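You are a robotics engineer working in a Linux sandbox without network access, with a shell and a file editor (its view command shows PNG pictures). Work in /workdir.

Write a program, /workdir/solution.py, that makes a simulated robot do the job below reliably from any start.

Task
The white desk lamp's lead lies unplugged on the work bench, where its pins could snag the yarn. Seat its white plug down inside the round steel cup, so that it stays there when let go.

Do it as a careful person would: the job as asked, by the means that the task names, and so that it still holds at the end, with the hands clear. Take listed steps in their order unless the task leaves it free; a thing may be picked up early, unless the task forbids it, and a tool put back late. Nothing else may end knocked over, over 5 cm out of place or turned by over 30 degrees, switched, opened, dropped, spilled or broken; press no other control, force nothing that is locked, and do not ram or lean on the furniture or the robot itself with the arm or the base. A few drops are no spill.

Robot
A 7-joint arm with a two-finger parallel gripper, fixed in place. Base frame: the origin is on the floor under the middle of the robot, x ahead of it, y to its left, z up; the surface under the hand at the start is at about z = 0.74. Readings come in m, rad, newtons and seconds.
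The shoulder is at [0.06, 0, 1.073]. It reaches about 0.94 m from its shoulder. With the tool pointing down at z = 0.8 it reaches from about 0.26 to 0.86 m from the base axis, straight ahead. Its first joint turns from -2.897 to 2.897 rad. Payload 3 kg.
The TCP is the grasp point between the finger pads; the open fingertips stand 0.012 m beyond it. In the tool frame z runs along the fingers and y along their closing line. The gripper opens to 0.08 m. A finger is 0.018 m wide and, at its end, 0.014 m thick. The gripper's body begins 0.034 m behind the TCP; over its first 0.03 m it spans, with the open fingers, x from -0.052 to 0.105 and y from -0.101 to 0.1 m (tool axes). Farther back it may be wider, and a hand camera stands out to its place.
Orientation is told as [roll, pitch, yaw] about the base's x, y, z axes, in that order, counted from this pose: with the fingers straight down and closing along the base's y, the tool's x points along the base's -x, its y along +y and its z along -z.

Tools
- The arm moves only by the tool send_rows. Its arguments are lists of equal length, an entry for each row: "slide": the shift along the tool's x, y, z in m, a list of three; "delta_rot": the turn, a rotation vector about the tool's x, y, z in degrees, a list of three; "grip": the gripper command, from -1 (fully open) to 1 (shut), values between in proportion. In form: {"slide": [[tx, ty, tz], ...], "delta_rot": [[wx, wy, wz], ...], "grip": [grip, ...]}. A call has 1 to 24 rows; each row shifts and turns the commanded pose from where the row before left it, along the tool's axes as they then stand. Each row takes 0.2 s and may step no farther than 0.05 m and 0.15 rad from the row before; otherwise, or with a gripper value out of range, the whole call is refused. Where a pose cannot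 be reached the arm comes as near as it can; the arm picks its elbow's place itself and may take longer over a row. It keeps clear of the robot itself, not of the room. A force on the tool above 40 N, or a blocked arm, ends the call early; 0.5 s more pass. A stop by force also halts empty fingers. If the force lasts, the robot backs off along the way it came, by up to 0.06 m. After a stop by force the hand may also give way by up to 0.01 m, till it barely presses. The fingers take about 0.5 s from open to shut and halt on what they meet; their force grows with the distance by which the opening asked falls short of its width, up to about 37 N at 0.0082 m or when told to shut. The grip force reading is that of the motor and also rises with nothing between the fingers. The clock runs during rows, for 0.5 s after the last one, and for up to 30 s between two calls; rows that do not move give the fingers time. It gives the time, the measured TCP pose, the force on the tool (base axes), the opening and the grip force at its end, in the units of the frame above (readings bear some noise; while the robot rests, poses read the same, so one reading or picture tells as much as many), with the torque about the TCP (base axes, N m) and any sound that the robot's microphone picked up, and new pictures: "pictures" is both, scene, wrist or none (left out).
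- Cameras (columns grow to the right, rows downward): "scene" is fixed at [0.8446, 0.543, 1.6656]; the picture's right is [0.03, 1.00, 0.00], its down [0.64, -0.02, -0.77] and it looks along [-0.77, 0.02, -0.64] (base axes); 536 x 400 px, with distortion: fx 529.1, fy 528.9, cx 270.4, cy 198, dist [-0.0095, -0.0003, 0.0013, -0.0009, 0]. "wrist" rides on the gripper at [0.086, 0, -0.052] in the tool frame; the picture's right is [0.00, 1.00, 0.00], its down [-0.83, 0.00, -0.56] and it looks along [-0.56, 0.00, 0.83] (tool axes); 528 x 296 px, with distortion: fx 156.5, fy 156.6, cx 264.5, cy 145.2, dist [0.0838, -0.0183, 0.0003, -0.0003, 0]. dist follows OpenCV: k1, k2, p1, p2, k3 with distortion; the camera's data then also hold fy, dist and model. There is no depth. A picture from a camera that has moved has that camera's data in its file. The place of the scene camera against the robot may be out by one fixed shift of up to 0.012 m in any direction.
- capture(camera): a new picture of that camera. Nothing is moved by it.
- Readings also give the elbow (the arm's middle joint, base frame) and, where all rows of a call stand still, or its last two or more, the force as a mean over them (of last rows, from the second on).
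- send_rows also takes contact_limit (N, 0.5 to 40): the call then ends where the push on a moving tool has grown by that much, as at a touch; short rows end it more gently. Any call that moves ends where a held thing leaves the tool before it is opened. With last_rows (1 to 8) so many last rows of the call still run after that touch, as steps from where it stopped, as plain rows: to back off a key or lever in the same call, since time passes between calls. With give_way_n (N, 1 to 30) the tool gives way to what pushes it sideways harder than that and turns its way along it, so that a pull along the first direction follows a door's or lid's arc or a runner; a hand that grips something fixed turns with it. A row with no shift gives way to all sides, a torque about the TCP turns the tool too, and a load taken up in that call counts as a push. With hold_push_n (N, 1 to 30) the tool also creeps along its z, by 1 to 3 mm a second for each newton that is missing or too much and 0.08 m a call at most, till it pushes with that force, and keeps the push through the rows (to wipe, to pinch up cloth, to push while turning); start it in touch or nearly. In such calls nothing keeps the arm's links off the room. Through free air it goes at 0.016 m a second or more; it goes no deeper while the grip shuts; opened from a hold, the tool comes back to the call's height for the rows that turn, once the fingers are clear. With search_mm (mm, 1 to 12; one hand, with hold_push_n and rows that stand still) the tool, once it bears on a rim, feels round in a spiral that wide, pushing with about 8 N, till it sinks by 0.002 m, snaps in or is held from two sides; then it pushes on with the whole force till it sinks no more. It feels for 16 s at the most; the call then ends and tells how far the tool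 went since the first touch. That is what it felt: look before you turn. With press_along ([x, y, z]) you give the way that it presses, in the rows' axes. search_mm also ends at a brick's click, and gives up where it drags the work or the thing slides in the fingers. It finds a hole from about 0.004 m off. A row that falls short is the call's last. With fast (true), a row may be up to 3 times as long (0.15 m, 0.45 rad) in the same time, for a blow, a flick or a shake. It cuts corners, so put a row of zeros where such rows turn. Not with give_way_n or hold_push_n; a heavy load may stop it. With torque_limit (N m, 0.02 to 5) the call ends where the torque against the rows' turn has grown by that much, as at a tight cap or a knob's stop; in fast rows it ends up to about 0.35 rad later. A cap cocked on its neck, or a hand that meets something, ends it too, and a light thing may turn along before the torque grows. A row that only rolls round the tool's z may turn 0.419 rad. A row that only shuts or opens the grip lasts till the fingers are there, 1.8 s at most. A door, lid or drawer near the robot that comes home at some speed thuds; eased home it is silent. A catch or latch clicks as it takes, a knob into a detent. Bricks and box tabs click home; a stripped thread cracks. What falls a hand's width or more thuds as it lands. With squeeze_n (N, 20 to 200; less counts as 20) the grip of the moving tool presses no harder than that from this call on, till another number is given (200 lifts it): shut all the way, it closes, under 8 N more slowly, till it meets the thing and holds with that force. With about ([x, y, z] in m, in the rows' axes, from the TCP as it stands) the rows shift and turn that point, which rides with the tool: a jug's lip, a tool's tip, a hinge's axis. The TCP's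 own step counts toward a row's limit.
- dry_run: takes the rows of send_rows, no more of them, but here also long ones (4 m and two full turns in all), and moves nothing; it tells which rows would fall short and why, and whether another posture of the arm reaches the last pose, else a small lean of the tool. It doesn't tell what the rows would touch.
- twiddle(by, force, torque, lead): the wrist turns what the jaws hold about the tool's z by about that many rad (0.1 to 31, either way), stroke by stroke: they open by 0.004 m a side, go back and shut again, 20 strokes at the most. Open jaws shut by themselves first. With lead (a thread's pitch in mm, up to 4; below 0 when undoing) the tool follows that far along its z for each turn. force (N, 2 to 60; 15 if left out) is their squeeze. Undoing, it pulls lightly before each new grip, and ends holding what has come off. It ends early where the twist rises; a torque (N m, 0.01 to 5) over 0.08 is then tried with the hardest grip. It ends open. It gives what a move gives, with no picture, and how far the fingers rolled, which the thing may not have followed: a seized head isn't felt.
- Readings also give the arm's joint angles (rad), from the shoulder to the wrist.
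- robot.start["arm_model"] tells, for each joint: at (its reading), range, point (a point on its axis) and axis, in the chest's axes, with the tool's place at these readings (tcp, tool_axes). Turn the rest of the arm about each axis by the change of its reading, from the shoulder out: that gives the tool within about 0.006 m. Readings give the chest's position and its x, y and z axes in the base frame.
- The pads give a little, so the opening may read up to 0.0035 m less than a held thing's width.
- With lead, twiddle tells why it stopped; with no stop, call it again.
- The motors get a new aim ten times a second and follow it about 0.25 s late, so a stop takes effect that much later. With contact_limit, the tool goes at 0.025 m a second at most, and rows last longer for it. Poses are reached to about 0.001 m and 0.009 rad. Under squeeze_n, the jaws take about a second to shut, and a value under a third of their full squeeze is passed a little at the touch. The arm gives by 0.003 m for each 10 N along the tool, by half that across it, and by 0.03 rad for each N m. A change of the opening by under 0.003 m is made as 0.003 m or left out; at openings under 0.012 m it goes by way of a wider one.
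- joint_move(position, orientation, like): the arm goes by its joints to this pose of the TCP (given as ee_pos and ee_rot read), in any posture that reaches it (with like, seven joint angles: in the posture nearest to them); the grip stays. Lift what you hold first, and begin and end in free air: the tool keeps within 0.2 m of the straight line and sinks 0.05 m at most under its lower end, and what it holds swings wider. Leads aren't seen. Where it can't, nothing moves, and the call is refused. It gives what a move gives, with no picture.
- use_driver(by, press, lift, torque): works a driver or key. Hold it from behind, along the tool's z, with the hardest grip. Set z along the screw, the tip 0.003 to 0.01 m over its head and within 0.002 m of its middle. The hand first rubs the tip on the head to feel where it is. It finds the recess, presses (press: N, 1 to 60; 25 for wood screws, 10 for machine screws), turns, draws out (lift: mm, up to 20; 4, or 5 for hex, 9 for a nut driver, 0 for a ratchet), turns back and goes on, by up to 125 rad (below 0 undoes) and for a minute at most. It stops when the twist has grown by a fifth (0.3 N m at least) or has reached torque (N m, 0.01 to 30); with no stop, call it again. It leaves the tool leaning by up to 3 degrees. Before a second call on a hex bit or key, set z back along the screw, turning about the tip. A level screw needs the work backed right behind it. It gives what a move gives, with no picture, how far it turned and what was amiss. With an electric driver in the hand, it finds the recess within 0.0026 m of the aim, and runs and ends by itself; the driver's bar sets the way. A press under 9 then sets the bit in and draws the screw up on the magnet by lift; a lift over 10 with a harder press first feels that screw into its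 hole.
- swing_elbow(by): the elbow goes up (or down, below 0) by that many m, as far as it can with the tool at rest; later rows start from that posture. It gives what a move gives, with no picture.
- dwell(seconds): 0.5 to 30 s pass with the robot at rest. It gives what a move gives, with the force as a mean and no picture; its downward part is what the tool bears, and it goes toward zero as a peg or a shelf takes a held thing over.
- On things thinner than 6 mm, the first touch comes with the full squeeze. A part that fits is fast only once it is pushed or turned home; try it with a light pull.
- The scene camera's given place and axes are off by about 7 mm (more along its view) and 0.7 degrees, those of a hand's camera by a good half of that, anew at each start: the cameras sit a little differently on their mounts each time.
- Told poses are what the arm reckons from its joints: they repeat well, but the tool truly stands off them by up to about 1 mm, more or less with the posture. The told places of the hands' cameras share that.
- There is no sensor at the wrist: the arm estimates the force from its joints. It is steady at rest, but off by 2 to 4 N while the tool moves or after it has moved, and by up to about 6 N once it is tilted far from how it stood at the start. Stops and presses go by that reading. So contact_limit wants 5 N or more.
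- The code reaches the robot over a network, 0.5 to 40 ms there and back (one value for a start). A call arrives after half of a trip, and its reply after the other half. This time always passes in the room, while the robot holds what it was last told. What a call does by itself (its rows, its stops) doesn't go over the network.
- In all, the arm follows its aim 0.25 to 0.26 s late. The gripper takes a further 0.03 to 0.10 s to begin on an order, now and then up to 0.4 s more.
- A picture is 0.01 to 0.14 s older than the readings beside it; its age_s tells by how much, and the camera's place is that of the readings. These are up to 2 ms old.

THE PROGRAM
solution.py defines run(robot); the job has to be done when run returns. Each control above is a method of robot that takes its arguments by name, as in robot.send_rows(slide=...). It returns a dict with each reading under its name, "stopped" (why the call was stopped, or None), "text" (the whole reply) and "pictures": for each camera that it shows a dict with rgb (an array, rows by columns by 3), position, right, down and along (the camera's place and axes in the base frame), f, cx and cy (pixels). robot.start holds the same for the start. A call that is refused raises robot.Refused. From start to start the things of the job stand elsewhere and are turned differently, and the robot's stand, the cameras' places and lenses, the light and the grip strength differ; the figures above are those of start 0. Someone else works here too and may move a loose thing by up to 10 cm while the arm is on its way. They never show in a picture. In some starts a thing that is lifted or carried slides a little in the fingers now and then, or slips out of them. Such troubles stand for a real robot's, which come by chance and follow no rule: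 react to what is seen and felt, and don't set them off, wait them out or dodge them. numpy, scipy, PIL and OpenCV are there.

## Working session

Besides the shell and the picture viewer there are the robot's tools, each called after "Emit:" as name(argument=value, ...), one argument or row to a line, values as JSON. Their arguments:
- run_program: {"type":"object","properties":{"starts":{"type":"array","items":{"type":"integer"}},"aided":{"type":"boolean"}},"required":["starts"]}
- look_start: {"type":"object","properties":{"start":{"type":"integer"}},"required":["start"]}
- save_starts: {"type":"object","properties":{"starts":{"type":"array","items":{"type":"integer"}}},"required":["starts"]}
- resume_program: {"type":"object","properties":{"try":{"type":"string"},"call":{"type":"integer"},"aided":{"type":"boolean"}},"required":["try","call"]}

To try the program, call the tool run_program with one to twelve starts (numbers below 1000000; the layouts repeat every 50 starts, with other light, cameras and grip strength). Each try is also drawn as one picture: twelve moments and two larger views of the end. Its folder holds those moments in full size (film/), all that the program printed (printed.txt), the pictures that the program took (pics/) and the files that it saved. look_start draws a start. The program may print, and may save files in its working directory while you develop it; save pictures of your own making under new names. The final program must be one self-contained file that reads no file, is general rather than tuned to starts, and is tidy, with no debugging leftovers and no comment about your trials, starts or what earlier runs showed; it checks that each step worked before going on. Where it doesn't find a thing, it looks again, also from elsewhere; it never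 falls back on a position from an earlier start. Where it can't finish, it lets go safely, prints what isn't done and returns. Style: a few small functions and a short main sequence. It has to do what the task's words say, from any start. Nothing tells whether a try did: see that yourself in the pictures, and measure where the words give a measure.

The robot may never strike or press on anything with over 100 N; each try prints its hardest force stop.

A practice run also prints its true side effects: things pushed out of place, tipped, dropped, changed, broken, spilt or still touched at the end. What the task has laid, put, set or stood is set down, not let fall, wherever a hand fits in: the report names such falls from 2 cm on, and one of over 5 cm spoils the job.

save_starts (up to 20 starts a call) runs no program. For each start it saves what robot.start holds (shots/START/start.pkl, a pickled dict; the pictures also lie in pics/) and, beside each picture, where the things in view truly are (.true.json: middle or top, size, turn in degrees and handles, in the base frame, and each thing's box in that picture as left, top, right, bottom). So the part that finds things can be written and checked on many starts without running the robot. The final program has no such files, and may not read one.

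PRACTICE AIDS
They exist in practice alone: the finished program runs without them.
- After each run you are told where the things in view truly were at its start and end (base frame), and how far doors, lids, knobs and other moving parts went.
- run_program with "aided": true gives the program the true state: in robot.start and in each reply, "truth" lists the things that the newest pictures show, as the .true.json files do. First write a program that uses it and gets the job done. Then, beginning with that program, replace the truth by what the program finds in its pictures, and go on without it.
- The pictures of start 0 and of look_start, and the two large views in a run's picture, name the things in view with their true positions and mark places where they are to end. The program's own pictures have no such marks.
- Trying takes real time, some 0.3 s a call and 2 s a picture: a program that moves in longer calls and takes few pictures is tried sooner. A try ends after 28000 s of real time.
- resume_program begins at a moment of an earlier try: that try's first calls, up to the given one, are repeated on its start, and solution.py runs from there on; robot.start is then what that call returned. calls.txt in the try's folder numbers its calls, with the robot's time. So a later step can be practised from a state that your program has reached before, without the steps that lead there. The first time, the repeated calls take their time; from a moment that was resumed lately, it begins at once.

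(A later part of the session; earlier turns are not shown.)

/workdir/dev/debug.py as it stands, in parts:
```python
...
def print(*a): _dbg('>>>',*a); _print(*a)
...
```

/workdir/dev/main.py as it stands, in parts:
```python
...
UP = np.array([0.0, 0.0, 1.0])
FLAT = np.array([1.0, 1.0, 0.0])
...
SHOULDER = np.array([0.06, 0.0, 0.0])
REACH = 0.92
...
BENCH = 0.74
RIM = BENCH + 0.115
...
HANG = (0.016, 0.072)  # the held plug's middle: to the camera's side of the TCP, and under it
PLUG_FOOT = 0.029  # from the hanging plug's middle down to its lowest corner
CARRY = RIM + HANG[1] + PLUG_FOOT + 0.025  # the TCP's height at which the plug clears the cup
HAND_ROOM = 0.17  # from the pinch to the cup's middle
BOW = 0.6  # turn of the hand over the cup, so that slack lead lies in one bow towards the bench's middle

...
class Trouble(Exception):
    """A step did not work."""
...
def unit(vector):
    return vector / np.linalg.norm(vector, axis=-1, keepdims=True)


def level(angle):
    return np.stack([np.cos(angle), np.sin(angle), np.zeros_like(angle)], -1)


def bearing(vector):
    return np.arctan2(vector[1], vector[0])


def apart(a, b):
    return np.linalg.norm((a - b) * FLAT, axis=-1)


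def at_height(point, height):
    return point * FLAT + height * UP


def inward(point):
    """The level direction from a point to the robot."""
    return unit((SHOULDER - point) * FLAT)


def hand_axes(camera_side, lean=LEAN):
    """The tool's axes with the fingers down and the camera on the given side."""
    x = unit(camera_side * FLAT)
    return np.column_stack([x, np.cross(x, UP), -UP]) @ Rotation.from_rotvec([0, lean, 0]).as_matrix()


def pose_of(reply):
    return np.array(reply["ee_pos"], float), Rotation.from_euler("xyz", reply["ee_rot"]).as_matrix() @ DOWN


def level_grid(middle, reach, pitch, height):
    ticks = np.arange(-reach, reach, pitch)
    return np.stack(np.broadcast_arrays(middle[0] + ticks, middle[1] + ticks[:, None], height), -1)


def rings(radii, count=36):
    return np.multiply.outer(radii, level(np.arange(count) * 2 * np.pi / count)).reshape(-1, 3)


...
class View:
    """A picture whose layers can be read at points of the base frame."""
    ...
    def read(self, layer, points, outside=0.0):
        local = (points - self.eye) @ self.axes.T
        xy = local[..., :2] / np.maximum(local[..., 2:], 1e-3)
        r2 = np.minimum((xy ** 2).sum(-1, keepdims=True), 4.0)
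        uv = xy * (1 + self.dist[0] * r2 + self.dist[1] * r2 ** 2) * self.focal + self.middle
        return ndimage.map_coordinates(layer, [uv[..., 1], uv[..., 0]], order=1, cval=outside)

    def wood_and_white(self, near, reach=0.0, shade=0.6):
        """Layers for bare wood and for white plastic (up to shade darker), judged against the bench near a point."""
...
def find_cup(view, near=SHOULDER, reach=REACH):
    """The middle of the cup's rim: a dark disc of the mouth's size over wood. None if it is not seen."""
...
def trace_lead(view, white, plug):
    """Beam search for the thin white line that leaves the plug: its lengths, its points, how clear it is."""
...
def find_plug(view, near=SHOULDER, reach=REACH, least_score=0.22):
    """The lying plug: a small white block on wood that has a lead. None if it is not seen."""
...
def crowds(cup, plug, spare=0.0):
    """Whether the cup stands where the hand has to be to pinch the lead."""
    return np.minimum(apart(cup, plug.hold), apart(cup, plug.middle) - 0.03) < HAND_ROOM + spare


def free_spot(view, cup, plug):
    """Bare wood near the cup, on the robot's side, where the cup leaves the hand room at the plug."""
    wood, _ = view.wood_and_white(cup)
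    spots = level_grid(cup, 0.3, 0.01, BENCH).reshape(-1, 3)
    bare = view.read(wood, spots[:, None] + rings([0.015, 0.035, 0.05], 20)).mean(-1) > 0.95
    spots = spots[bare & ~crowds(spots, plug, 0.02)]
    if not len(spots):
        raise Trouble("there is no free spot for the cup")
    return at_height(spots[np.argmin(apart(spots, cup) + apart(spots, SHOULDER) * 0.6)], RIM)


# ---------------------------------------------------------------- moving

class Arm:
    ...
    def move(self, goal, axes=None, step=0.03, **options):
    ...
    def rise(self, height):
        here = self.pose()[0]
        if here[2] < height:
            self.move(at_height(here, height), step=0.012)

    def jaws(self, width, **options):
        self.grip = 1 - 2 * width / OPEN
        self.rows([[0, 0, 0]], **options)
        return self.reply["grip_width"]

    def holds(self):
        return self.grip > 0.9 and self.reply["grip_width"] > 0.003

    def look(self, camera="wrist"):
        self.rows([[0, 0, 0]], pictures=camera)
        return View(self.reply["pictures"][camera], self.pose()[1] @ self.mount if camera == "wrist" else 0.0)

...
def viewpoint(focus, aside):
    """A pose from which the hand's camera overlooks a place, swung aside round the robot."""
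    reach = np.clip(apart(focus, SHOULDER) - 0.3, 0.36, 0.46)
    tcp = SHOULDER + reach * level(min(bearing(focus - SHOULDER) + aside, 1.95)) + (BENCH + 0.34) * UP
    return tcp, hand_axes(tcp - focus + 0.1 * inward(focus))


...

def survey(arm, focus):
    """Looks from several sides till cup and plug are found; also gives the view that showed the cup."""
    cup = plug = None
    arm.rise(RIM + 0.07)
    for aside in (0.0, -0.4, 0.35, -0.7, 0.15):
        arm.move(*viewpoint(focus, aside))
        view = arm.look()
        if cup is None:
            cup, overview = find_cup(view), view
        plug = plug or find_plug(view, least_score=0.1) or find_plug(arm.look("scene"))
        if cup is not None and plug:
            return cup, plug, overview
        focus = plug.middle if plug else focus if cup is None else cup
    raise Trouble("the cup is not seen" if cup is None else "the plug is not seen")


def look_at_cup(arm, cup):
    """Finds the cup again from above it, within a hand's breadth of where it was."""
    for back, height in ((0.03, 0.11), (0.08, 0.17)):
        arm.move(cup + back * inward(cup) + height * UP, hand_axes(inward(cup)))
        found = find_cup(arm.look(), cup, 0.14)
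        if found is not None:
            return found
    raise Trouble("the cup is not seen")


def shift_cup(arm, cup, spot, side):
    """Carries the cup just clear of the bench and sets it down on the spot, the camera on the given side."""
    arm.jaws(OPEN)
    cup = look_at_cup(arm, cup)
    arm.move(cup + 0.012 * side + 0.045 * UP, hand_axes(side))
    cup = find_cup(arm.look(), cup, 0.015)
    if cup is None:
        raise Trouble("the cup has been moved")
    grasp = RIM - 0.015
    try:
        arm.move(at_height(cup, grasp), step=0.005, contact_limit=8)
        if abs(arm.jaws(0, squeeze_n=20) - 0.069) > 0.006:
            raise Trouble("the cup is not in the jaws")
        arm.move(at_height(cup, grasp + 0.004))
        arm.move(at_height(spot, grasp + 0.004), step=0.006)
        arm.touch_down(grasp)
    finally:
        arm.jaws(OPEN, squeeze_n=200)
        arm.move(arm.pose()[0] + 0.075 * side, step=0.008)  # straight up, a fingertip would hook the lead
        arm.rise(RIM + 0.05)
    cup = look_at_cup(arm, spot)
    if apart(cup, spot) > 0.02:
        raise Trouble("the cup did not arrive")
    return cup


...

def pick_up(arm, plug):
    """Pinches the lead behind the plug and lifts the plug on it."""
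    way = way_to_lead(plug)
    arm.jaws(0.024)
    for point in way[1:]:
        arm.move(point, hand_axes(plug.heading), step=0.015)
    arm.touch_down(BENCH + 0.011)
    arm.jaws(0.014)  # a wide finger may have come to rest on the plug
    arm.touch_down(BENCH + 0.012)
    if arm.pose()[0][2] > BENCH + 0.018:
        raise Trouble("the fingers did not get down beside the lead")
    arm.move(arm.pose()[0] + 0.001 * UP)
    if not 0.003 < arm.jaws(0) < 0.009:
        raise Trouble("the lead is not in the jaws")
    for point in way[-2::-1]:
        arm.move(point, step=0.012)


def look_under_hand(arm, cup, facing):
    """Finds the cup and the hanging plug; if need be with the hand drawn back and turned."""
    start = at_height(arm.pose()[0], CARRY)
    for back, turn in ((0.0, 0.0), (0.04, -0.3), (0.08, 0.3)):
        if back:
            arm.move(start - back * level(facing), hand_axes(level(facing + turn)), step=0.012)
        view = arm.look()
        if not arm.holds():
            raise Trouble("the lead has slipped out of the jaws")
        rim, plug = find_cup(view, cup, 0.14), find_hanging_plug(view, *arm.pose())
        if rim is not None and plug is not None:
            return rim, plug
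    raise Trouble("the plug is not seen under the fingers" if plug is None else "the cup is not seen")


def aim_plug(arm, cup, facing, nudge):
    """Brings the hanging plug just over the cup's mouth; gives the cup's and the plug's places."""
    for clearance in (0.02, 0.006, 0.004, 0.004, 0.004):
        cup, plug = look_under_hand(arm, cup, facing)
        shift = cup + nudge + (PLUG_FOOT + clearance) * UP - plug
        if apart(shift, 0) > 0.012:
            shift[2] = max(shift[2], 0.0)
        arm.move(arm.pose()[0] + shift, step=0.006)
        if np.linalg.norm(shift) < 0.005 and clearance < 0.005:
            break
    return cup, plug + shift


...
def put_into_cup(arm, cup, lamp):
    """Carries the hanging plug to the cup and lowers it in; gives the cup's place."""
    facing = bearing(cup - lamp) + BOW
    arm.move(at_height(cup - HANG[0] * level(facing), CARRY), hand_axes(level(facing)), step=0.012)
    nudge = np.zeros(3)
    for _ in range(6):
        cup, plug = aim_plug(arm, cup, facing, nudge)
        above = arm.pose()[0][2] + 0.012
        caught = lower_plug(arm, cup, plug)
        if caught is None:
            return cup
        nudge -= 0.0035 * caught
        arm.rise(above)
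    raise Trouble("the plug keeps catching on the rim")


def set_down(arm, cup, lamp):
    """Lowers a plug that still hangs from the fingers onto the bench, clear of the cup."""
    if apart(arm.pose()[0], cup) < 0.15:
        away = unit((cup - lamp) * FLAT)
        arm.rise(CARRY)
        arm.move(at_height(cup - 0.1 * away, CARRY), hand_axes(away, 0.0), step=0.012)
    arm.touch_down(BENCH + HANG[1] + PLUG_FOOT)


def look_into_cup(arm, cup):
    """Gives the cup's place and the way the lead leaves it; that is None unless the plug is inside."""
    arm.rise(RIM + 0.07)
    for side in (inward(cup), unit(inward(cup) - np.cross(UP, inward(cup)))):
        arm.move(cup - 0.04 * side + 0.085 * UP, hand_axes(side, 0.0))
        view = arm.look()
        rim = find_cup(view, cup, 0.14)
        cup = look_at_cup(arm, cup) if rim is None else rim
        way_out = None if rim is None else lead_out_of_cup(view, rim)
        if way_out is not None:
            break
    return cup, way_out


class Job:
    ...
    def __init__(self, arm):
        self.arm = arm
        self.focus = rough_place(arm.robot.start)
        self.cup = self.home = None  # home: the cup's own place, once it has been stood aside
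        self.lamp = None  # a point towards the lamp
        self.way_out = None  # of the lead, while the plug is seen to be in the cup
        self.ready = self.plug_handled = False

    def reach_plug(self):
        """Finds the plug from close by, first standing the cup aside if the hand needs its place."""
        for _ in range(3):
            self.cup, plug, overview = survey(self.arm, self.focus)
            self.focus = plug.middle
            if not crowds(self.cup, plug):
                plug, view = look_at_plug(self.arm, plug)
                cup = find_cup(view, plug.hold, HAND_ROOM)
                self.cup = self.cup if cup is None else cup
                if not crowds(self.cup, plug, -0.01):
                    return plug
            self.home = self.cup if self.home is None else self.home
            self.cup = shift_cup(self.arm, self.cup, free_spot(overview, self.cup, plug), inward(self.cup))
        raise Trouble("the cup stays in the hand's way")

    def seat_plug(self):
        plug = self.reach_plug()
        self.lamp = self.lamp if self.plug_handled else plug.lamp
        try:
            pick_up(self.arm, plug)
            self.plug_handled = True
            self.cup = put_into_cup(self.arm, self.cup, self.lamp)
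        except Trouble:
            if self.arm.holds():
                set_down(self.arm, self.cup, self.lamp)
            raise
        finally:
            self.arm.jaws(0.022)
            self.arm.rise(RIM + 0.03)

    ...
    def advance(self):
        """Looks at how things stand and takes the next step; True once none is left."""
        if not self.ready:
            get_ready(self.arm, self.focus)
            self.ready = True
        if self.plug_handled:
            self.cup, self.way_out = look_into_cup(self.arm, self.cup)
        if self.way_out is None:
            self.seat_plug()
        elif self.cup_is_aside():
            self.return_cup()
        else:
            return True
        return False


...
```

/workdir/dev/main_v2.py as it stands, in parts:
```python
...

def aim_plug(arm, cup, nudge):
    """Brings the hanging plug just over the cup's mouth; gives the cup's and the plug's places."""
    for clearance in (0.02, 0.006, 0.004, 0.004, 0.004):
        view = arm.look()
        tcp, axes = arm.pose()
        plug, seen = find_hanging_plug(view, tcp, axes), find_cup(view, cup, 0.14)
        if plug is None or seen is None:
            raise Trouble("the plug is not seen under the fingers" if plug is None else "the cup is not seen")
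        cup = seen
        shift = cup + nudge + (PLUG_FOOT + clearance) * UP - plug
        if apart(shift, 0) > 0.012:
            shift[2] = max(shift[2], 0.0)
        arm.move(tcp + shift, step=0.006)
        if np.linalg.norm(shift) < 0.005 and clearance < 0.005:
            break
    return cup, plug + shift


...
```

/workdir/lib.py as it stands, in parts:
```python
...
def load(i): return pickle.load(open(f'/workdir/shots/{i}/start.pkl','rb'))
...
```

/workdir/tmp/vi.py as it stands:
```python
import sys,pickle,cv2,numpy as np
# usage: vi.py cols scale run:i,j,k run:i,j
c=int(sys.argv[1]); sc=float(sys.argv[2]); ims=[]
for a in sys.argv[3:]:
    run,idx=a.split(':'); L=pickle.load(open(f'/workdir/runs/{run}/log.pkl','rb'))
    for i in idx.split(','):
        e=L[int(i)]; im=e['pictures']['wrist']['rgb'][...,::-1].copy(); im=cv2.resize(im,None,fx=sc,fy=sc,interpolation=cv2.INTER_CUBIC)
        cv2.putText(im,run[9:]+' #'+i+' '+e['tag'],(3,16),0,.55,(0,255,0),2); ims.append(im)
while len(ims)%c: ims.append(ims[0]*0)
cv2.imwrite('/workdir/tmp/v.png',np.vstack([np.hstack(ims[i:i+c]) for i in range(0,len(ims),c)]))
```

View /workdir/runs/036_start17/film.png

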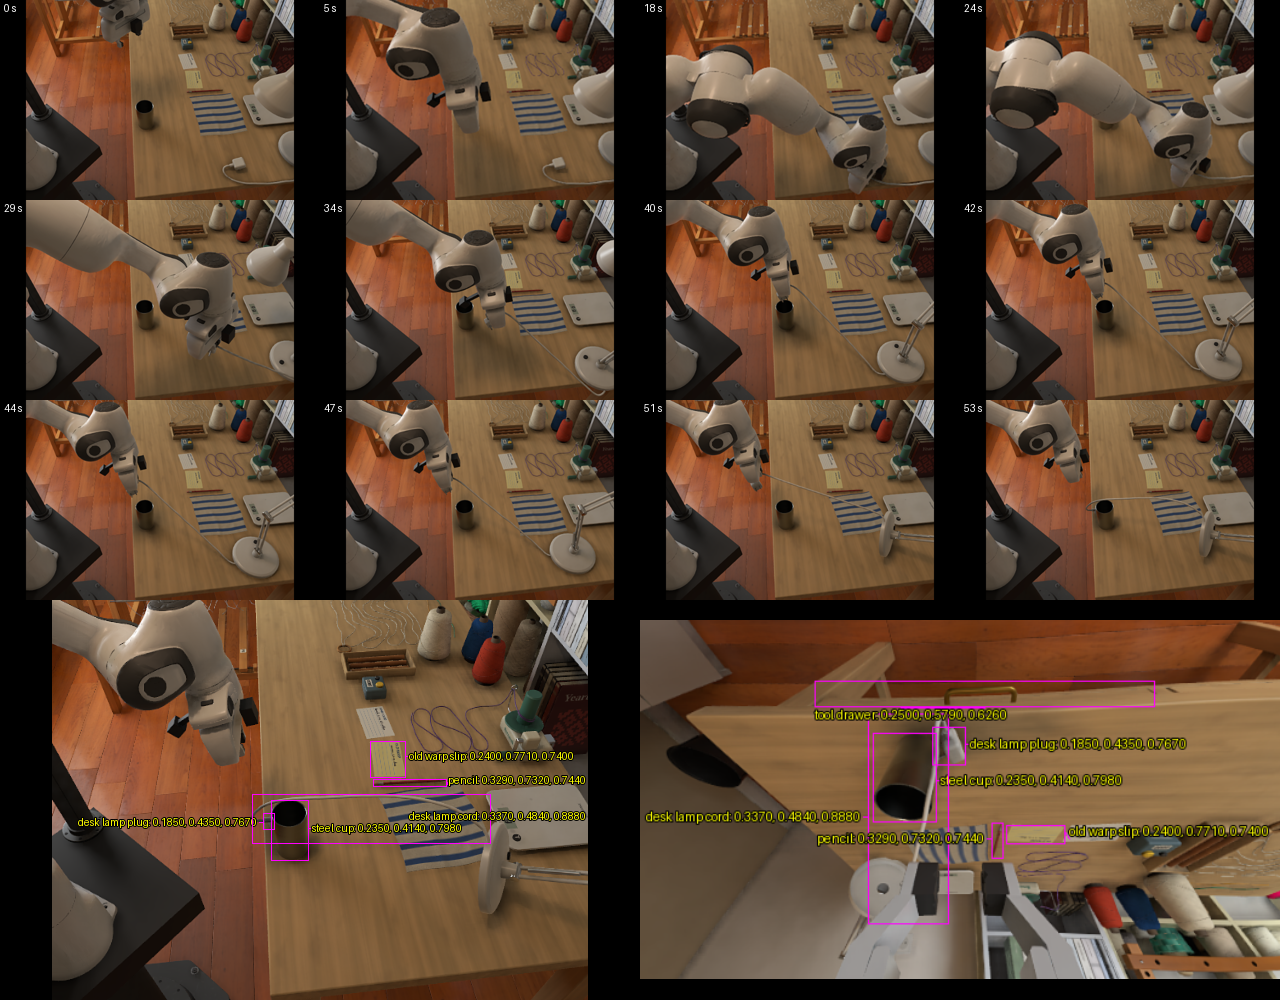

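```bash
cd /workdir && grep -n '^#' runs/035_start57/dbg.txt | sed -n '8,24p' | cut -c1-150; grep '^#' runs/035_start6/dbg.txt | sed -n '8,16p' | cut -c1-150; python3 tmp/vi.py 3 1.0 035_start3:7,17,18 035_start27:12,23,24 035_start6:7,9,13 035_start57:7,9,11
```

```text
19:#7 look_into_cup t=50.0 tcp [0.0712, 0.6693, 0.9406] plug [0.066, 0.687, 0.758] 90 cup [0.067 0.629 0.798] 0
22:#8 look_into_cup t=52.6 tcp [0.0979, 0.6556, 0.9397] plug [0.066, 0.687, 0.758] 90 cup [0.067 0.629 0.798] 0
25:#9 survey t=55.7 tcp [0.1169, 0.4569, 1.0795] plug [0.066, 0.687, 0.758] 90 cup [0.067 0.629 0.798] 0
28:#10 survey t=57.3 tcp [0.1168, 0.4569, 1.0798] plug [0.066, 0.687, 0.758] 90 cup [0.067 0.629 0.798] 0
30:#11 survey t=59.9 tcp [0.2061, 0.329, 1.0805] plug [0.066, 0.687, 0.758] 90 cup [0.067 0.629 0.798] 0
32:#12 survey t=60.8 tcp [0.2061, 0.3291, 1.0805] plug [0.066, 0.687, 0.758] 90 cup [0.067 0.629 0.798] 0
34:#13 survey t=65.3 tcp [-0.0576, 0.3402, 1.0796] plug [0.066, 0.687, 0.758] 90 cup [0.067 0.629 0.798] 0
37:#14 look_into_cup t=71.6 tcp [0.0703, 0.6697, 0.9392] plug [0.066, 0.687, 0.758] 90 cup [0.067 0.629 0.798] 0
40:#15 look_into_cup t=74.3 tcp [0.0971, 0.6559, 0.9403] plug [0.066, 0.687, 0.758] 90 cup [0.067 0.629 0.798] 0
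43:#16 survey t=78.6 tcp [-0.1096, 0.4272, 1.0796] plug [0.066, 0.687, 0.758] 90 cup [0.067 0.629 0.798] 0
46:#17 survey t=80.1 tcp [-0.1096, 0.4272, 1.0796] plug [0.066, 0.687, 0.758] 90 cup [0.067 0.629 0.798] 0
48:#18 survey t=83.9 tcp [0.2064, 0.3296, 1.0817] plug [0.066, 0.687, 0.758] 90 cup [0.067 0.629 0.798] 0
50:#19 survey t=84.7 tcp [0.2063, 0.3296, 1.0817] plug [0.066, 0.687, 0.758] 90 cup [0.067 0.629 0.798] 0
52:#20 survey t=88.6 tcp [-0.0568, 0.3408, 1.0793] plug [0.066, 0.687, 0.758] 90 cup [0.067 0.629 0.798] 0
55:#21 look_into_cup t=95.1 tcp [0.0726, 0.6726, 0.9396] plug [0.066, 0.687, 0.758] 90 cup [0.067 0.629 0.798] 0
58:#22 look_into_cup t=97.9 tcp [0.0974, 0.6558, 0.9401] plug [0.066, 0.687, 0.758] 90 cup [0.067 0.629 0.798] 0
61:#23 survey t=102.2 tcp [-0.1101, 0.4275, 1.0808] plug [0.066, 0.687, 0.758] 90 cup [0.067 0.629 0.798] 0
#7 look_into_cup t=53.2 tcp [0.2991, 0.5998, 0.9403] plug [0.344, 0.6, 0.761] 15 cup [0.282 0.564 0.798] 0
#8 look_into_cup t=55.9 tcp [0.3171, 0.5785, 0.9404] plug [0.344, 0.6, 0.761] 15 cup [0.282 0.564 0.798] 0
#9 survey t=59.5 tcp [0.4021, 0.2842, 1.0814] plug [0.344, 0.6, 0.761] 15 cup [0.282 0.564 0.798] 0
#10 survey t=61.0 tcp [0.4021, 0.2842, 1.0814] plug [0.344, 0.6, 0.761] 15 cup [0.282 0.564 0.798] 0
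#11 survey t=64.0 tcp [0.3124, 0.2567, 1.0798] plug [0.344, 0.6, 0.761] 15 cup [0.282 0.564 0.798] 0
#12 survey t=64.9 tcp [0.3124, 0.2567, 1.0798] plug [0.344, 0.6, 0.761] 15 cup [0.282 0.564 0.798] 0
#13 survey t=68.4 tcp [0.0689, 0.3586, 1.0811] plug [0.344, 0.6, 0.761] 15 cup [0.282 0.564 0.798] 0
#14 survey t=69.2 tcp [0.069, 0.3586, 1.0811] plug [0.344, 0.6, 0.761] 15 cup [0.282 0.564 0.798] 0
#15 survey t=73.4 tcp [0.3774, 0.1693, 1.0801] plug [0.344, 0.6, 0.761] 15 cup [0.282 0.564 0.744] None
```

View /workdir/tmp/v.png

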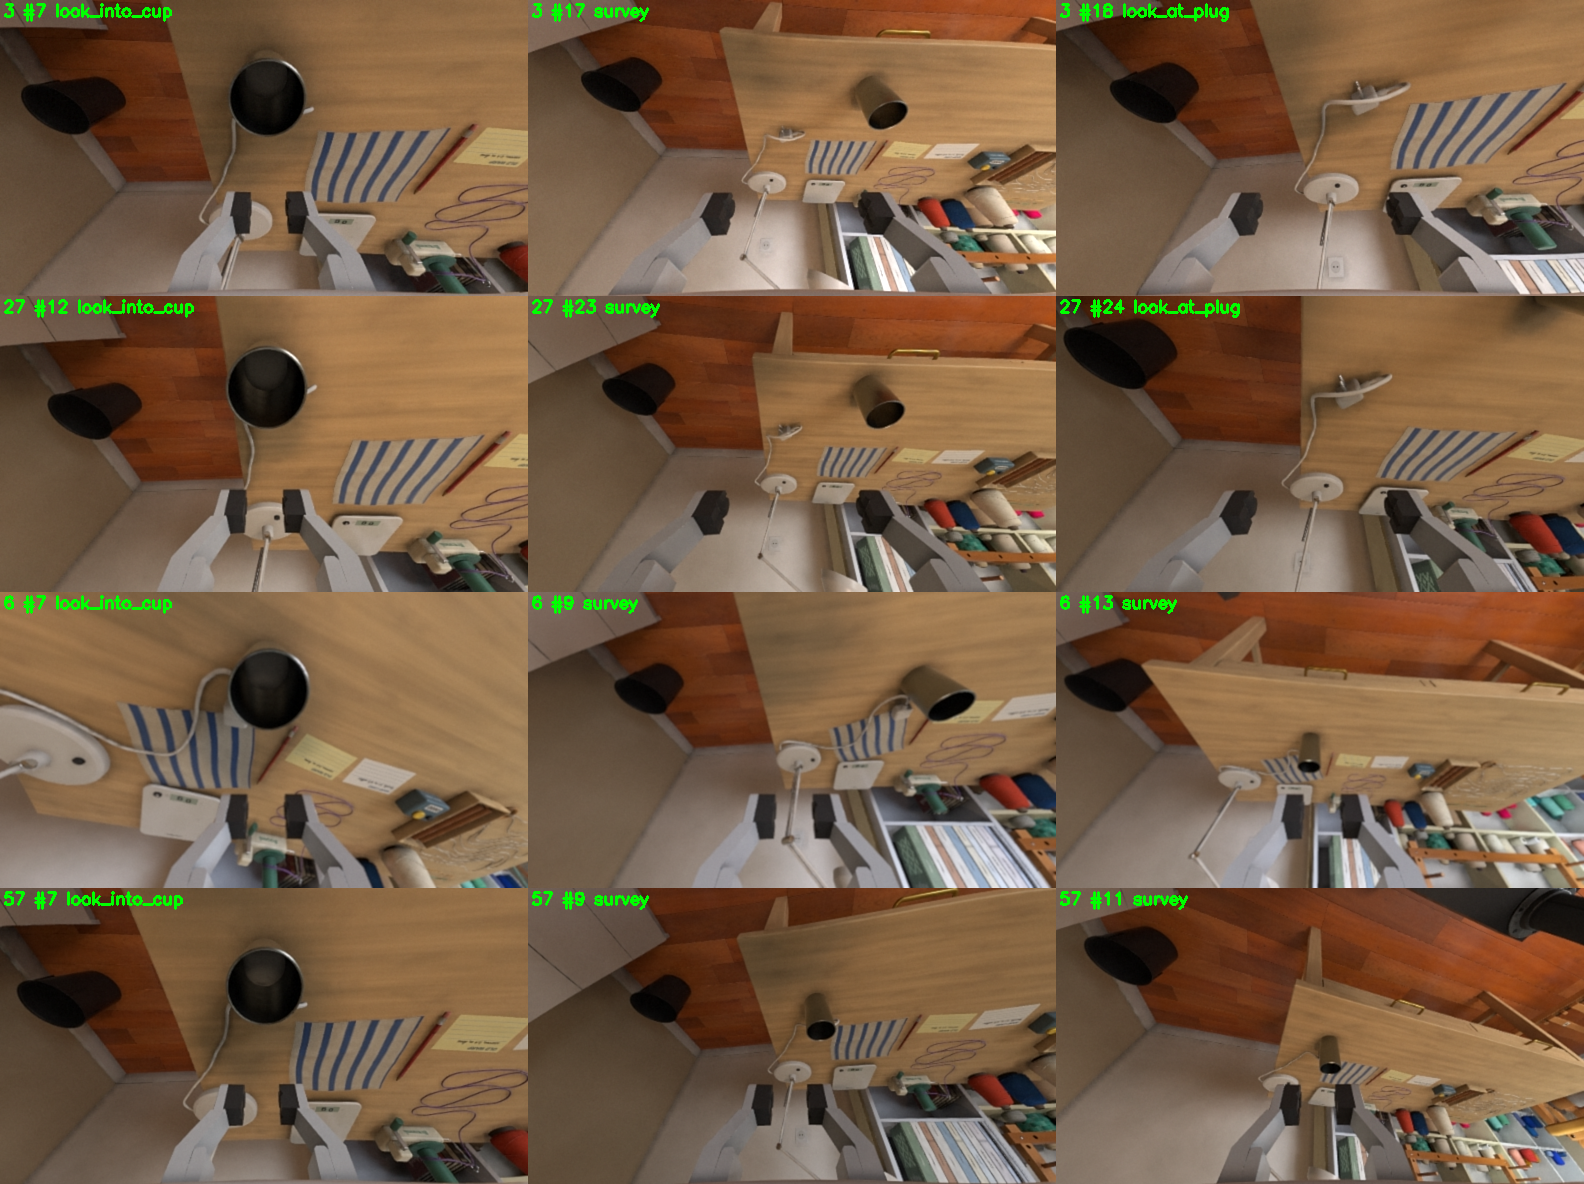

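```bash
cd /workdir && sed -n '25,60p' runs/035_start57/dbg.txt | cut -c1-170; sed -n '50,75p' runs/035_start57/calls.txt | cut -c1-260
```

```text
#9 survey t=55.7 tcp [0.1169, 0.4569, 1.0795] plug [0.066, 0.687, 0.758] 90 cup [0.067 0.629 0.798] 0
     find_cup err mm [ 3.7 -0.8]
     find_plug None
#10 survey t=57.3 tcp [0.1168, 0.4569, 1.0798] plug [0.066, 0.687, 0.758] 90 cup [0.067 0.629 0.798] 0
     find_plug None
#11 survey t=59.9 tcp [0.2061, 0.329, 1.0805] plug [0.066, 0.687, 0.758] 90 cup [0.067 0.629 0.798] 0
     find_plug None
#12 survey t=60.8 tcp [0.2061, 0.3291, 1.0805] plug [0.066, 0.687, 0.758] 90 cup [0.067 0.629 0.798] 0
     find_plug None
#13 survey t=65.3 tcp [-0.0576, 0.3402, 1.0796] plug [0.066, 0.687, 0.758] 90 cup [0.067 0.629 0.798] 0
     find_plug err mm [-641.7   39.5    8. ]
>>> Trouble: the arm does not reach its goal
#14 look_into_cup t=71.6 tcp [0.0703, 0.6697, 0.9392] plug [0.066, 0.687, 0.758] 90 cup [0.067 0.629 0.798] 0
     find_cup err mm [ 1.7 -1. ]
     way out None
#15 look_into_cup t=74.3 tcp [0.0971, 0.6559, 0.9403] plug [0.066, 0.687, 0.758] 90 cup [0.067 0.629 0.798] 0
     find_cup err mm [ 0.8 -0.8]
     way out None
#16 survey t=78.6 tcp [-0.1096, 0.4272, 1.0796] plug [0.066, 0.687, 0.758] 90 cup [0.067 0.629 0.798] 0
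     find_cup err mm [5.3 3.3]
     find_plug None
#17 survey t=80.1 tcp [-0.1096, 0.4272, 1.0796] plug [0.066, 0.687, 0.758] 90 cup [0.067 0.629 0.798] 0
     find_plug None
#18 survey t=83.9 tcp [0.2064, 0.3296, 1.0817] plug [0.066, 0.687, 0.758] 90 cup [0.067 0.629 0.798] 0
     find_plug None
#19 survey t=84.7 tcp [0.2063, 0.3296, 1.0817] plug [0.066, 0.687, 0.758] 90 cup [0.067 0.629 0.798] 0
     find_plug None
#20 survey t=88.6 tcp [-0.0568, 0.3408, 1.0793] plug [0.066, 0.687, 0.758] 90 cup [0.067 0.629 0.798] 0
     find_plug err mm [-642.6   40.2    8. ]
>>> Trouble: the arm does not reach its goal
#21 look_into_cup t=95.1 tcp [0.0726, 0.6726, 0.9396] plug [0.066, 0.687, 0.758] 90 cup [0.067 0.629 0.798] 0
     find_cup err mm [ 1.8 -1.1]
     way out None
#22 look_into_cup t=97.9 tcp [0.0974, 0.6558, 0.9401] plug [0.066, 0.687, 0.758] 90 cup [0.067 0.629 0.798] 0
     find_cup err mm [ 0.8 -1. ]
     way out None
50 80.1 s send_rows
51 83.2 s send_rows
52 83.9 s send_rows
53 84.7 s send_rows
54 87.9 s send_rows
55 88.6 s send_rows
56 91.1 s send_rows
57 94.3 s send_rows
58 95.1 s send_rows
59 97.2 s send_rows
60 97.9 s send_rows
61 101.5 s send_rows
62 102.2 s send_rows
63 103.8 s send_rows
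64 106.9 s send_rows
65 107.6 s send_rows
66 108.5 s send_rows
67 111.7 s send_rows
68 112.4 s send_rows
69 114.8 s send_rows
70 117.9 s send_rows
71 118.6 s send_rows
72 120.6 s send_rows
73 121.3 s send_rows
74 124.8 s send_rows
75 125.5 s send_rows
```

```bash
cd /workdir && cat > tmp/fp3.py <<'E'
import sys,glob,pickle,os; sys.path[:0]=['/workdir/dev']
import numpy as np
from main import *
from multiprocessing import Pool
def cands(view, near=SHOULDER, reach=REACH):
    wood, white = view.wood_and_white(near, reach)
    pitch = 0.002
    grid = level_grid(near, reach, pitch, BENCH + 0.026)
    k = cv2.getStructuringElement(cv2.MORPH_ELLIPSE, (13, 13))
    blobs, count = ndimage.label(ndimage.binary_opening(view.read(white, grid) > 0.6, k))
    out=[]
    for points in (grid[blobs == label] for label in range(1, count + 1)):
        middle = points.mean(0)
        bare = view.read(wood, at_height(middle, BENCH + 0.01) + rings([0.045, 0.06])).mean()
        if 0.0007 < len(points) * pitch ** 2 < 0.004 and bare > 0.55:
            lengths, lead, clearness = trace_lead(view, white, middle)
            out.append((middle,clearness*bare**2,len(points)*4))
    return out
def one(d):
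    out=[]
    try: L=pickle.load(open(d+'/log.pkl','rb'))
    except Exception: return out
    seen=set()
    for i,e in enumerate(L):
        if e['tag'] not in('survey','start') or 'desk lamp plug' not in L[0]['truth'] and 'desk lamp plug' not in e['truth']: continue
        t=(e['truth'].get('desk lamp plug') or L[0]['truth']['desk lamp plug'])['centre']
        cup=[x['truth']['steel cup']['centre'] for x in L if 'steel cup' in x['truth']]
        for cam in e['pictures']:
            if e['tag']=='start' and cam=='wrist': continue
            key=(cam,*np.round(e['ee_pos'],2))
            if key in seen: continue
            seen.add(key)
            v=View(e['pictures'][cam],pose_of(e)[1]@e['mount'] if cam=='wrist' else 0)
            for m,s,a in cands(v):
                out.append((d[5:],i,cam,round(float(apart(m,np.array(t))),3),round(float(apart(m,np.array(cup[0]))),2) if cup else 0,round(float(s),2),a))
    return out
if __name__=='__main__':
    ds=sorted(glob.glob('runs/02[1356]_start*')+glob.glob('runs/03[3456]_start*'))
    R=sum(Pool(os.cpu_count()).map(one,ds),[])
    for cam in('wrist','scene'):
        T=[r[5] for r in R if r[2]==cam and r[3]<0.05 and not r[0].startswith('035')]; print(cam,'true',len(T),np.percentile(T,[0,2,5,10,50,100]))
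    for r in R:
        if r[3]>=0.05 and r[5]>0.06: print(r)
E
nproc; time python3 tmp/fp3.py
```

```text
2
wrist true 77 [0.02   0.0304 0.048  0.06   0.16   0.3   ]
scene true 81 [0.22 0.22 0.25 0.29 0.41 0.62]
('021_start10', 0, 'scene', 0.948, 0.95, 0.08, 1988)
('021_start7', 0, 'scene', 0.953, 0.81, 0.09, 1228)
('023_start0', 0, 'scene', 0.776, 0.81, 0.07, 2280)
('023_start0', 0, 'scene', 0.946, 1.0, 0.07, 1852)
('023_start0', 3, 'scene', 0.775, 0.81, 0.07, 2304)
('023_start15', 0, 'scene', 0.764, 0.66, 0.09, 2120)
('023_start29', 0, 'scene', 0.946, 0.86, 0.13, 1048)
('023_start29', 2, 'wrist', 0.911, 0.89, 0.08, 1492)
('023_start29', 6, 'wrist', 0.911, 0.89, 0.1, 1352)
('023_start7', 0, 'scene', 0.953, 0.81, 0.09, 1228)
('025_start2', 0, 'scene', 0.587, 0.57, 0.11, 1044)
('025_start25', 0, 'scene', 0.738, 0.48, 0.14, 1712)
('026_start18', 0, 'scene', 0.923, 0.84, 0.1, 1596)
('033_start0', 0, 'scene', 0.776, 0.81, 0.07, 2280)
('033_start0', 0, 'scene', 0.946, 1.0, 0.07, 1852)
('033_start0', 3, 'scene', 0.776, 0.81, 0.07, 2280)
('033_start27', 2, 'wrist', 0.904, 0.95, 0.07, 1464)
('033_start27', 13, 'wrist', 0.952, 0.95, 0.07, 1668)
('033_start29', 0, 'scene', 0.946, 0.86, 0.13, 1048)
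('033_start29', 2, 'wrist', 0.911, 0.89, 0.07, 1464)
('033_start29', 6, 'wrist', 0.911, 0.89, 0.09, 1476)
('033_start52', 21, 'scene', 0.776, 0.81, 0.08, 2332)
('033_start52', 63, 'scene', 0.776, 0.81, 0.07, 2324)
('034_start0', 0, 'scene', 0.776, 0.81, 0.07, 2280)
('034_start0', 0, 'scene', 0.946, 1.0, 0.07, 1852)
('034_start0', 3, 'scene', 0.776, 0.81, 0.07, 2284)
('034_start64', 0, 'scene', 0.912, 0.94, 0.12, 972)
('034_start64', 2, 'wrist', 0.171, 0.36, 0.07, 3872)
('035_start57', 13, 'wrist', 0.643, 0.65, 0.27, 1228)
('035_start57', 16, 'wrist', 0.667, 0.68, 0.09, 3992)
real	0m25.241s
user	0m41.983s
sys	0m2.481s
```

```bash
cd /workdir && cp dev/main.py dev/main_v3.py && python3 - <<'E'
p='dev/main.py'; s=open(p).read()
def rep(a,b):
    global s
    assert s.count(a)==1,(s.count(a),a)
    s=s.replace(a,b)
def cut(a,b,new):
    global s
    i=s.index(a); j=s.index(b,i); s=s[:i]+new+s[j:]
rep('''BOW = 0.6 ''','''PULL = 0.45  # the plug can be taken this far from its place before the lead would tip the lamp
BOW = 0.6 ''')
cut('def free_spot(','# ---------------------------------------------------------------- moving','''def free_spot(view, cup, plug, origin):
    """Bare wood near the cup, on the robot's side, where the cup leaves the hand room at the plug."""
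    wood, _ = view.wood_and_white(cup)
    spots = level_grid(cup, 0.3, 0.01, BENCH).reshape(-1, 3)
    bare = view.read(wood, spots[:, None] + rings([0.015, 0.035, 0.05], 20)).mean(-1) > 0.95
    spots = spots[bare & ~crowds(spots, plug, 0.02) & (apart(spots, origin) < PULL)]
    if not len(spots):
        raise Trouble("there is no free spot for the cup")
    return at_height(spots[np.argmin(apart(spots, cup) + apart(spots, SHOULDER) * 0.6)], RIM)


''')
rep('''        return self.grip > 0.9 and self.reply["grip_width"] > 0.003''','''        return self.grip > 0.9 and 0.003 < self.reply["grip_width"] < 0.009''')
rep("    def holds(self):","    def holds_lead(self):")
cut('def survey(','def shift_cup(','''def survey(arm, focus):
    """Looks from several sides till cup and plug are found; also gives the view that showed the cup."""
    cup = None
    arm.rise(RIM + 0.07)
    for aside in (0.0, -0.4, 0.35, -0.7, 0.15):
        arm.move(*viewpoint(focus, aside))
        view = arm.look()
        if cup is None:
            cup, overview = find_cup(view), view
        if cup is not None:
            plug = find_plug(view, cup, PULL + 0.05, 0.1) or find_plug(arm.look("scene"), cup, PULL + 0.05)
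            if plug:
                return cup, plug, overview
            focus = cup
    raise Trouble("the cup is not seen" if cup is None else "the plug is not seen")


def look_at_cup(arm, cup):
    """Finds the cup again from above the place where it was, else from farther off."""
    above = cup + 0.03 * inward(cup) + 0.11 * UP, hand_axes(inward(cup))
    for pose, reach in ((above, 0.14), (viewpoint(cup, 0.0), 0.4), (viewpoint(cup, -0.4), 0.4)):
        arm.move(*pose)
        found = find_cup(arm.look(), cup, reach)
        if found is not None:
            return found
    raise Trouble("the cup is not seen")


''')
cut('def look_under_hand(','def aim_plug(','')
rep('''def pick_up(arm, plug):''','''def look_under_hand(arm, cup=None):
    """Finds the hanging plug, and the cup if one is expected; if need be with the hand moved on and turned."""
    tcp, axes = arm.pose()
    facing = bearing(axes[:, 0])
    for ahead, turn in ((0.0, 0.0), (0.025, -0.3), (0.05, 0.3)):
        if ahead:
            arm.move(at_height(tcp + ahead * level(facing), CARRY), hand_axes(level(facing + turn)), step=0.012)
        view = arm.look()
        if not arm.holds_lead():
            raise Trouble("the lead has slipped out of the jaws")
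        plug = find_hanging_plug(view, *arm.pose())
        rim = None if cup is None else find_cup(view, cup, 0.14)
        if plug is not None and (rim is not None or cup is None):
            return plug, rim
    raise Trouble("the plug is not seen under the fingers" if plug is None else "the cup is not seen")


def pick_up(arm, plug):''')
rep('''    if not 0.003 < arm.jaws(0) < 0.009:
        raise Trouble("the lead is not in the jaws")
    for point in way[-2::-1]:
        arm.move(point, step=0.012)
''','''    arm.jaws(0)
    if not arm.holds_lead():
        raise Trouble("the lead is not in the jaws")
    for point in way[-2::-1]:
        arm.move(point, step=0.012)
    look_under_hand(arm)
''')
rep("def aim_plug(arm, cup, facing, nudge):","def aim_plug(arm, cup, nudge):")
rep("cup, plug = look_under_hand(arm, cup, facing)","plug, cup = look_under_hand(arm, cup)")
rep('''    facing = bearing(cup - lamp) + BOW
    arm.move(at_height(cup - HANG[0] * level(facing), CARRY), hand_axes(level(facing)), step=0.012)
''','''    facing = level(bearing(cup - lamp) + BOW)
    arm.move(at_height(cup - HANG[0] * facing, CARRY), hand_axes(facing), step=0.012)
''')
rep("aim_plug(arm, cup, facing, nudge)","aim_plug(arm, cup, nudge)")
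cut('def set_down(','def look_into_cup(','''def lay_down(arm, cup, lamp):
    """Lays the hanging plug on the bench, clear of the cup, with its lead drawn out behind it."""
    spot, axes = arm.pose()
    if apart(spot, cup) < 0.13:
        spot = cup + 0.13 * unit((lamp - cup) * FLAT)
        arm.rise(CARRY)
        arm.move(at_height(spot, CARRY), hand_axes(axes[:, 0], 0.0), step=0.012)
    arm.move(at_height(spot, BENCH + HANG[1] + PLUG_FOOT), step=0.012)
    arm.move(at_height(spot - 0.08 * unit(axes[:, 0] * FLAT), BENCH + 0.025), step=0.006, contact_limit=10)


''')
rep('''        self.lamp = None  # a point towards the lamp
''','''        self.first = None  # the plug as it lay before it was first taken
''')
rep('''            self.cup = shift_cup(self.arm, self.cup, free_spot(overview, self.cup, plug), inward(self.cup))
''','''            spot = free_spot(overview, self.cup, plug, (self.first or plug).middle)
            self.cup = shift_cup(self.arm, self.cup, spot, inward(self.cup))
''')
cut('        self.lamp = self.lamp if','        finally:\n            self.arm.jaws(0.022)','''        self.first = self.first or plug
        try:
            pick_up(self.arm, plug)
            self.cup = put_into_cup(self.arm, self.cup, self.first.lamp)
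        except Trouble:
            if self.arm.holds_lead():
                lay_down(self.arm, self.cup, self.first.lamp)
            raise
''')
rep("        self.ready = self.plug_handled = False\n","        self.ready = False\n")
rep("        if self.plug_handled:\n","        if self.first:\n")
open(p,'w').write(s)
E
awk 'length>120' dev/main.py; python3 -m pyflakes dev/main.py 2>/dev/null
cat > dev/exp9.py <<'E'

_fh=find_hanging_plug; _n=[0]
def find_hanging_plug(*a):
    _n[0]+=1
    return None if 2<=_n[0]<=4 else _fh(*a)
E
cat dev/main.py dev/debug.py dev/exp9.py > solution.py
sed -e 's/for m,s,a in cands(v):/for m,s,a in (cands(v,at_height(np.array(cup[0]),RIM),0.5) if cup else []):/' tmp/fp3.py > tmp/fp4.py; python3 tmp/fp4.py
```

```text
wrist true 78 [0.02   0.04   0.0585 0.067  0.16   0.3   ]
scene true 81 [0.2  0.23 0.26 0.3  0.43 0.64]
('021_start3', 2, 'wrist', 0.55, 0.5, 0.07, 1960)
('025_start20', 0, 'scene', 0.552, 0.68, 0.1, 796)
('025_start21', 0, 'scene', 0.753, 0.56, 0.1, 1460)
('025_start23', 0, 'scene', 0.778, 0.48, 0.08, 2916)
('035_start3', 9, 'wrist', 0.481, 0.5, 0.08, 1816)
('035_start57', 17, 'scene', 0.484, 0.5, 0.07, 3588)
('036_start23', 0, 'scene', 0.778, 0.48, 0.08, 2916)
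```

Emit:
run_program(
  starts=[3,6,57,27],
  aided=true,
)

```text
start 3: the program ran to its end; ended at 184 s after 131 calls; force stops 0; side effects: none; picture: runs/037_start3/film.png
truly, at the start (base frame, m): desk lamp plug middle [0.11, 0.734, 0.761], turned 2.0 degrees; steel cup top [0.056, 0.536, 0.744], turned -136.0 degrees; steel cup middle [0.056, 0.536, 0.798], turned -136.0 degrees
truly, at the end (base frame, m): desk lamp plug middle [0.062, 0.538, 0.792], turned 123.0 degrees; steel cup top [0.057, 0.533, 0.744], turned -136.0 degrees; steel cup middle [0.057, 0.533, 0.798], turned -136.0 degrees; desk lamp cord middle [0.087, 0.68, 0.78]; desk lamp switch middle [0.085, 0.836, 0.762], slid to -0.0 (shut 0.0, open 0.002); woven sample middle [-0.148, 0.727, 0.741], its own corners [[-0.256, 0.621, 0.742], [-0.039, 0.626, 0.741], [-0.043, 0.826, 0.741], [-0.26, 0.821, 0.741]], 100% lying open; desk lamp middle [0.029, 0.901, 0.968], turned -106.0 degrees; yarn scale tare button middle [-0.085, 0.884, 0.759], slid to -0.0 (shut 0.0, open 0.002); pencil middle [-0.285, 0.7, 0.744], turned 88.0 degrees; tool drawer middle [-0.232, 0.536, 0.626], slid to 0.0 (shut 0.0, open 0.3)
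truly, parts that move: desk lamp switch slides from 0 (shut) to 2 (open) mm: -0 at the start, -0 to -0 on the way, -0 at the end; yarn scale tare button slides from 0 (shut) to 2 (open) mm: -0 at the start, -0 to -0 on the way, -0 at the end; tool drawer slides from 0 (shut) to 300 (open) mm: 0 at the start, 0 to 0 on the way, 0 at the end
Trouble: the plug is not seen under the fingers
The plug is seated in the cup.

start 6: the program ran to its end; ended at 251 s after 166 calls; force stops 0; side effects: none; picture: runs/037_start6/film.png
truly, at the start (base frame, m): desk lamp plug middle [0.632, 0.477, 0.761], turned -43.0 degrees; steel cup top [0.283, 0.564, 0.744], turned 84.0 degrees; steel cup middle [0.283, 0.564, 0.798], turned 84.0 degrees; old warp slip middle [0.24, 0.771, 0.74], its own corners [[0.171, 0.795, 0.74], [0.252, 0.698, 0.74], [0.31, 0.747, 0.74], [0.229, 0.844, 0.74]], 100% lying open; pencil middle [0.329, 0.732, 0.744], turned 43.0 degrees
truly, at the end (base frame, m): desk lamp plug middle [0.392, 0.665, 0.761], turned -57.0 degrees; steel cup top [0.283, 0.564, 0.744], turned 84.0 degrees; steel cup middle [0.283, 0.564, 0.798], turned 84.0 degrees
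truly, parts that move: yarn scale tare button slides from 0 (shut) to 2 (open) mm: -0 at the start, -0 to -0 on the way, -0 at the end; desk lamp switch slides from 0 (shut) to 2 (open) mm: -0 at the start, -0 to -0 on the way, -0 at the end; ball winder crank turns from 0 (shut) to 360 (open) degrees: -0 at the start, -0 to -0 on the way, -0 at the end; count key slides from 0 (shut) to 4 (open) mm: -0 at the start, -0 to -0 on the way, -0 at the end; winder core turns from 0 (shut) to 360 (open) degrees: -0 at the start, -0 to -0 on the way, -0 at the end; tool drawer slides from 0 (shut) to 300 (open) mm: 0 at the start, 0 to 0 on the way, 0 at the end
Trouble: the plug is not seen under the fingers
Trouble: the arm does not reach its goal
Trouble: the plug is not seen
Trouble: the plug is not seen
Trouble: the plug is not seen
Trouble: the plug is not seen
Trouble: the plug is not seen
Trouble: the plug is not seen
Not done: the plug is not seen to be in the cup.

start 57: the program ran to its end; ended at 243 s after 164 calls; force stops 0; side effects: none; picture: runs/037_start57/film.png
truly, at the start (base frame, m): desk lamp plug middle [0.16, 0.834, 0.761], turned 2.0 degrees; steel cup top [0.067, 0.629, 0.744], turned -5.0 degrees
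truly, at the end (base frame, m): desk lamp plug middle [0.022, 0.705, 0.761], turned 31.0 degrees; steel cup top [0.067, 0.629, 0.744], turned -5.0 degrees; steel cup middle [0.067, 0.629, 0.798], turned -5.0 degrees
truly, parts that move: yarn scale tare button slides from 0 (shut) to 2 (open) mm: -0 at the start, -0 to -0 on the way, -0 at the end; desk lamp switch slides from 0 (shut) to 2 (open) mm: -0 at the start, -0 to -0 on the way, -0 at the end; tool drawer slides from 0 (shut) to 300 (open) mm: 0 at the start, 0 to 0 on the way, 0 at the end
Trouble: the arm does not reach its goal
Trouble: the plug is not seen
Trouble: the plug is not seen
Trouble: the plug is not seen
Trouble: the plug is not seen
Trouble: the plug is not seen
Trouble: the plug is not seen
Trouble: the plug is not seen
Not done: the plug is not seen to be in the cup.

start 27: the program ran to its end; ended at 530 s after 389 calls; force stops 0; side effects: steel cup tipped; bench lamp tipped; steel cup was pushed out of place; picture: runs/037_start27/film.png
truly, at the start (base frame, m): desk lamp plug middle [0.06, 0.784, 0.761], turned 2.0 degrees
truly, at the end (base frame, m): desk lamp plug middle [-0.023, 0.695, 0.761], turned 128.0 degrees
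truly, parts that move: yarn scale tare button slides from 0 (shut) to 2 (open) mm: -0 at the start, -0 to -0 on the way, -0 at the end; desk lamp switch slides from 0 (shut) to 2 (open) mm: -0 at the start, -0 to -0 on the way, -0 at the end; tool drawer slides from 0 (shut) to 300 (open) mm: 0 at the start, 0 to 0 on the way, -0 at the end
Trouble: the plug is not seen under the fingers
Trouble: the plug keeps catching on the rim
Trouble: the plug keeps catching on the rim
Trouble: stopped in row 11: the held thing left the tool; the commanded pose is now the measured one
Trouble: the lead is not in the jaws
Trouble: the cup is not seen
Trouble: the cup is not seen
Trouble: the cup is not seen
Not done: the plug is not seen to be in the cup.
Not done: the cup is not back in its place.
```

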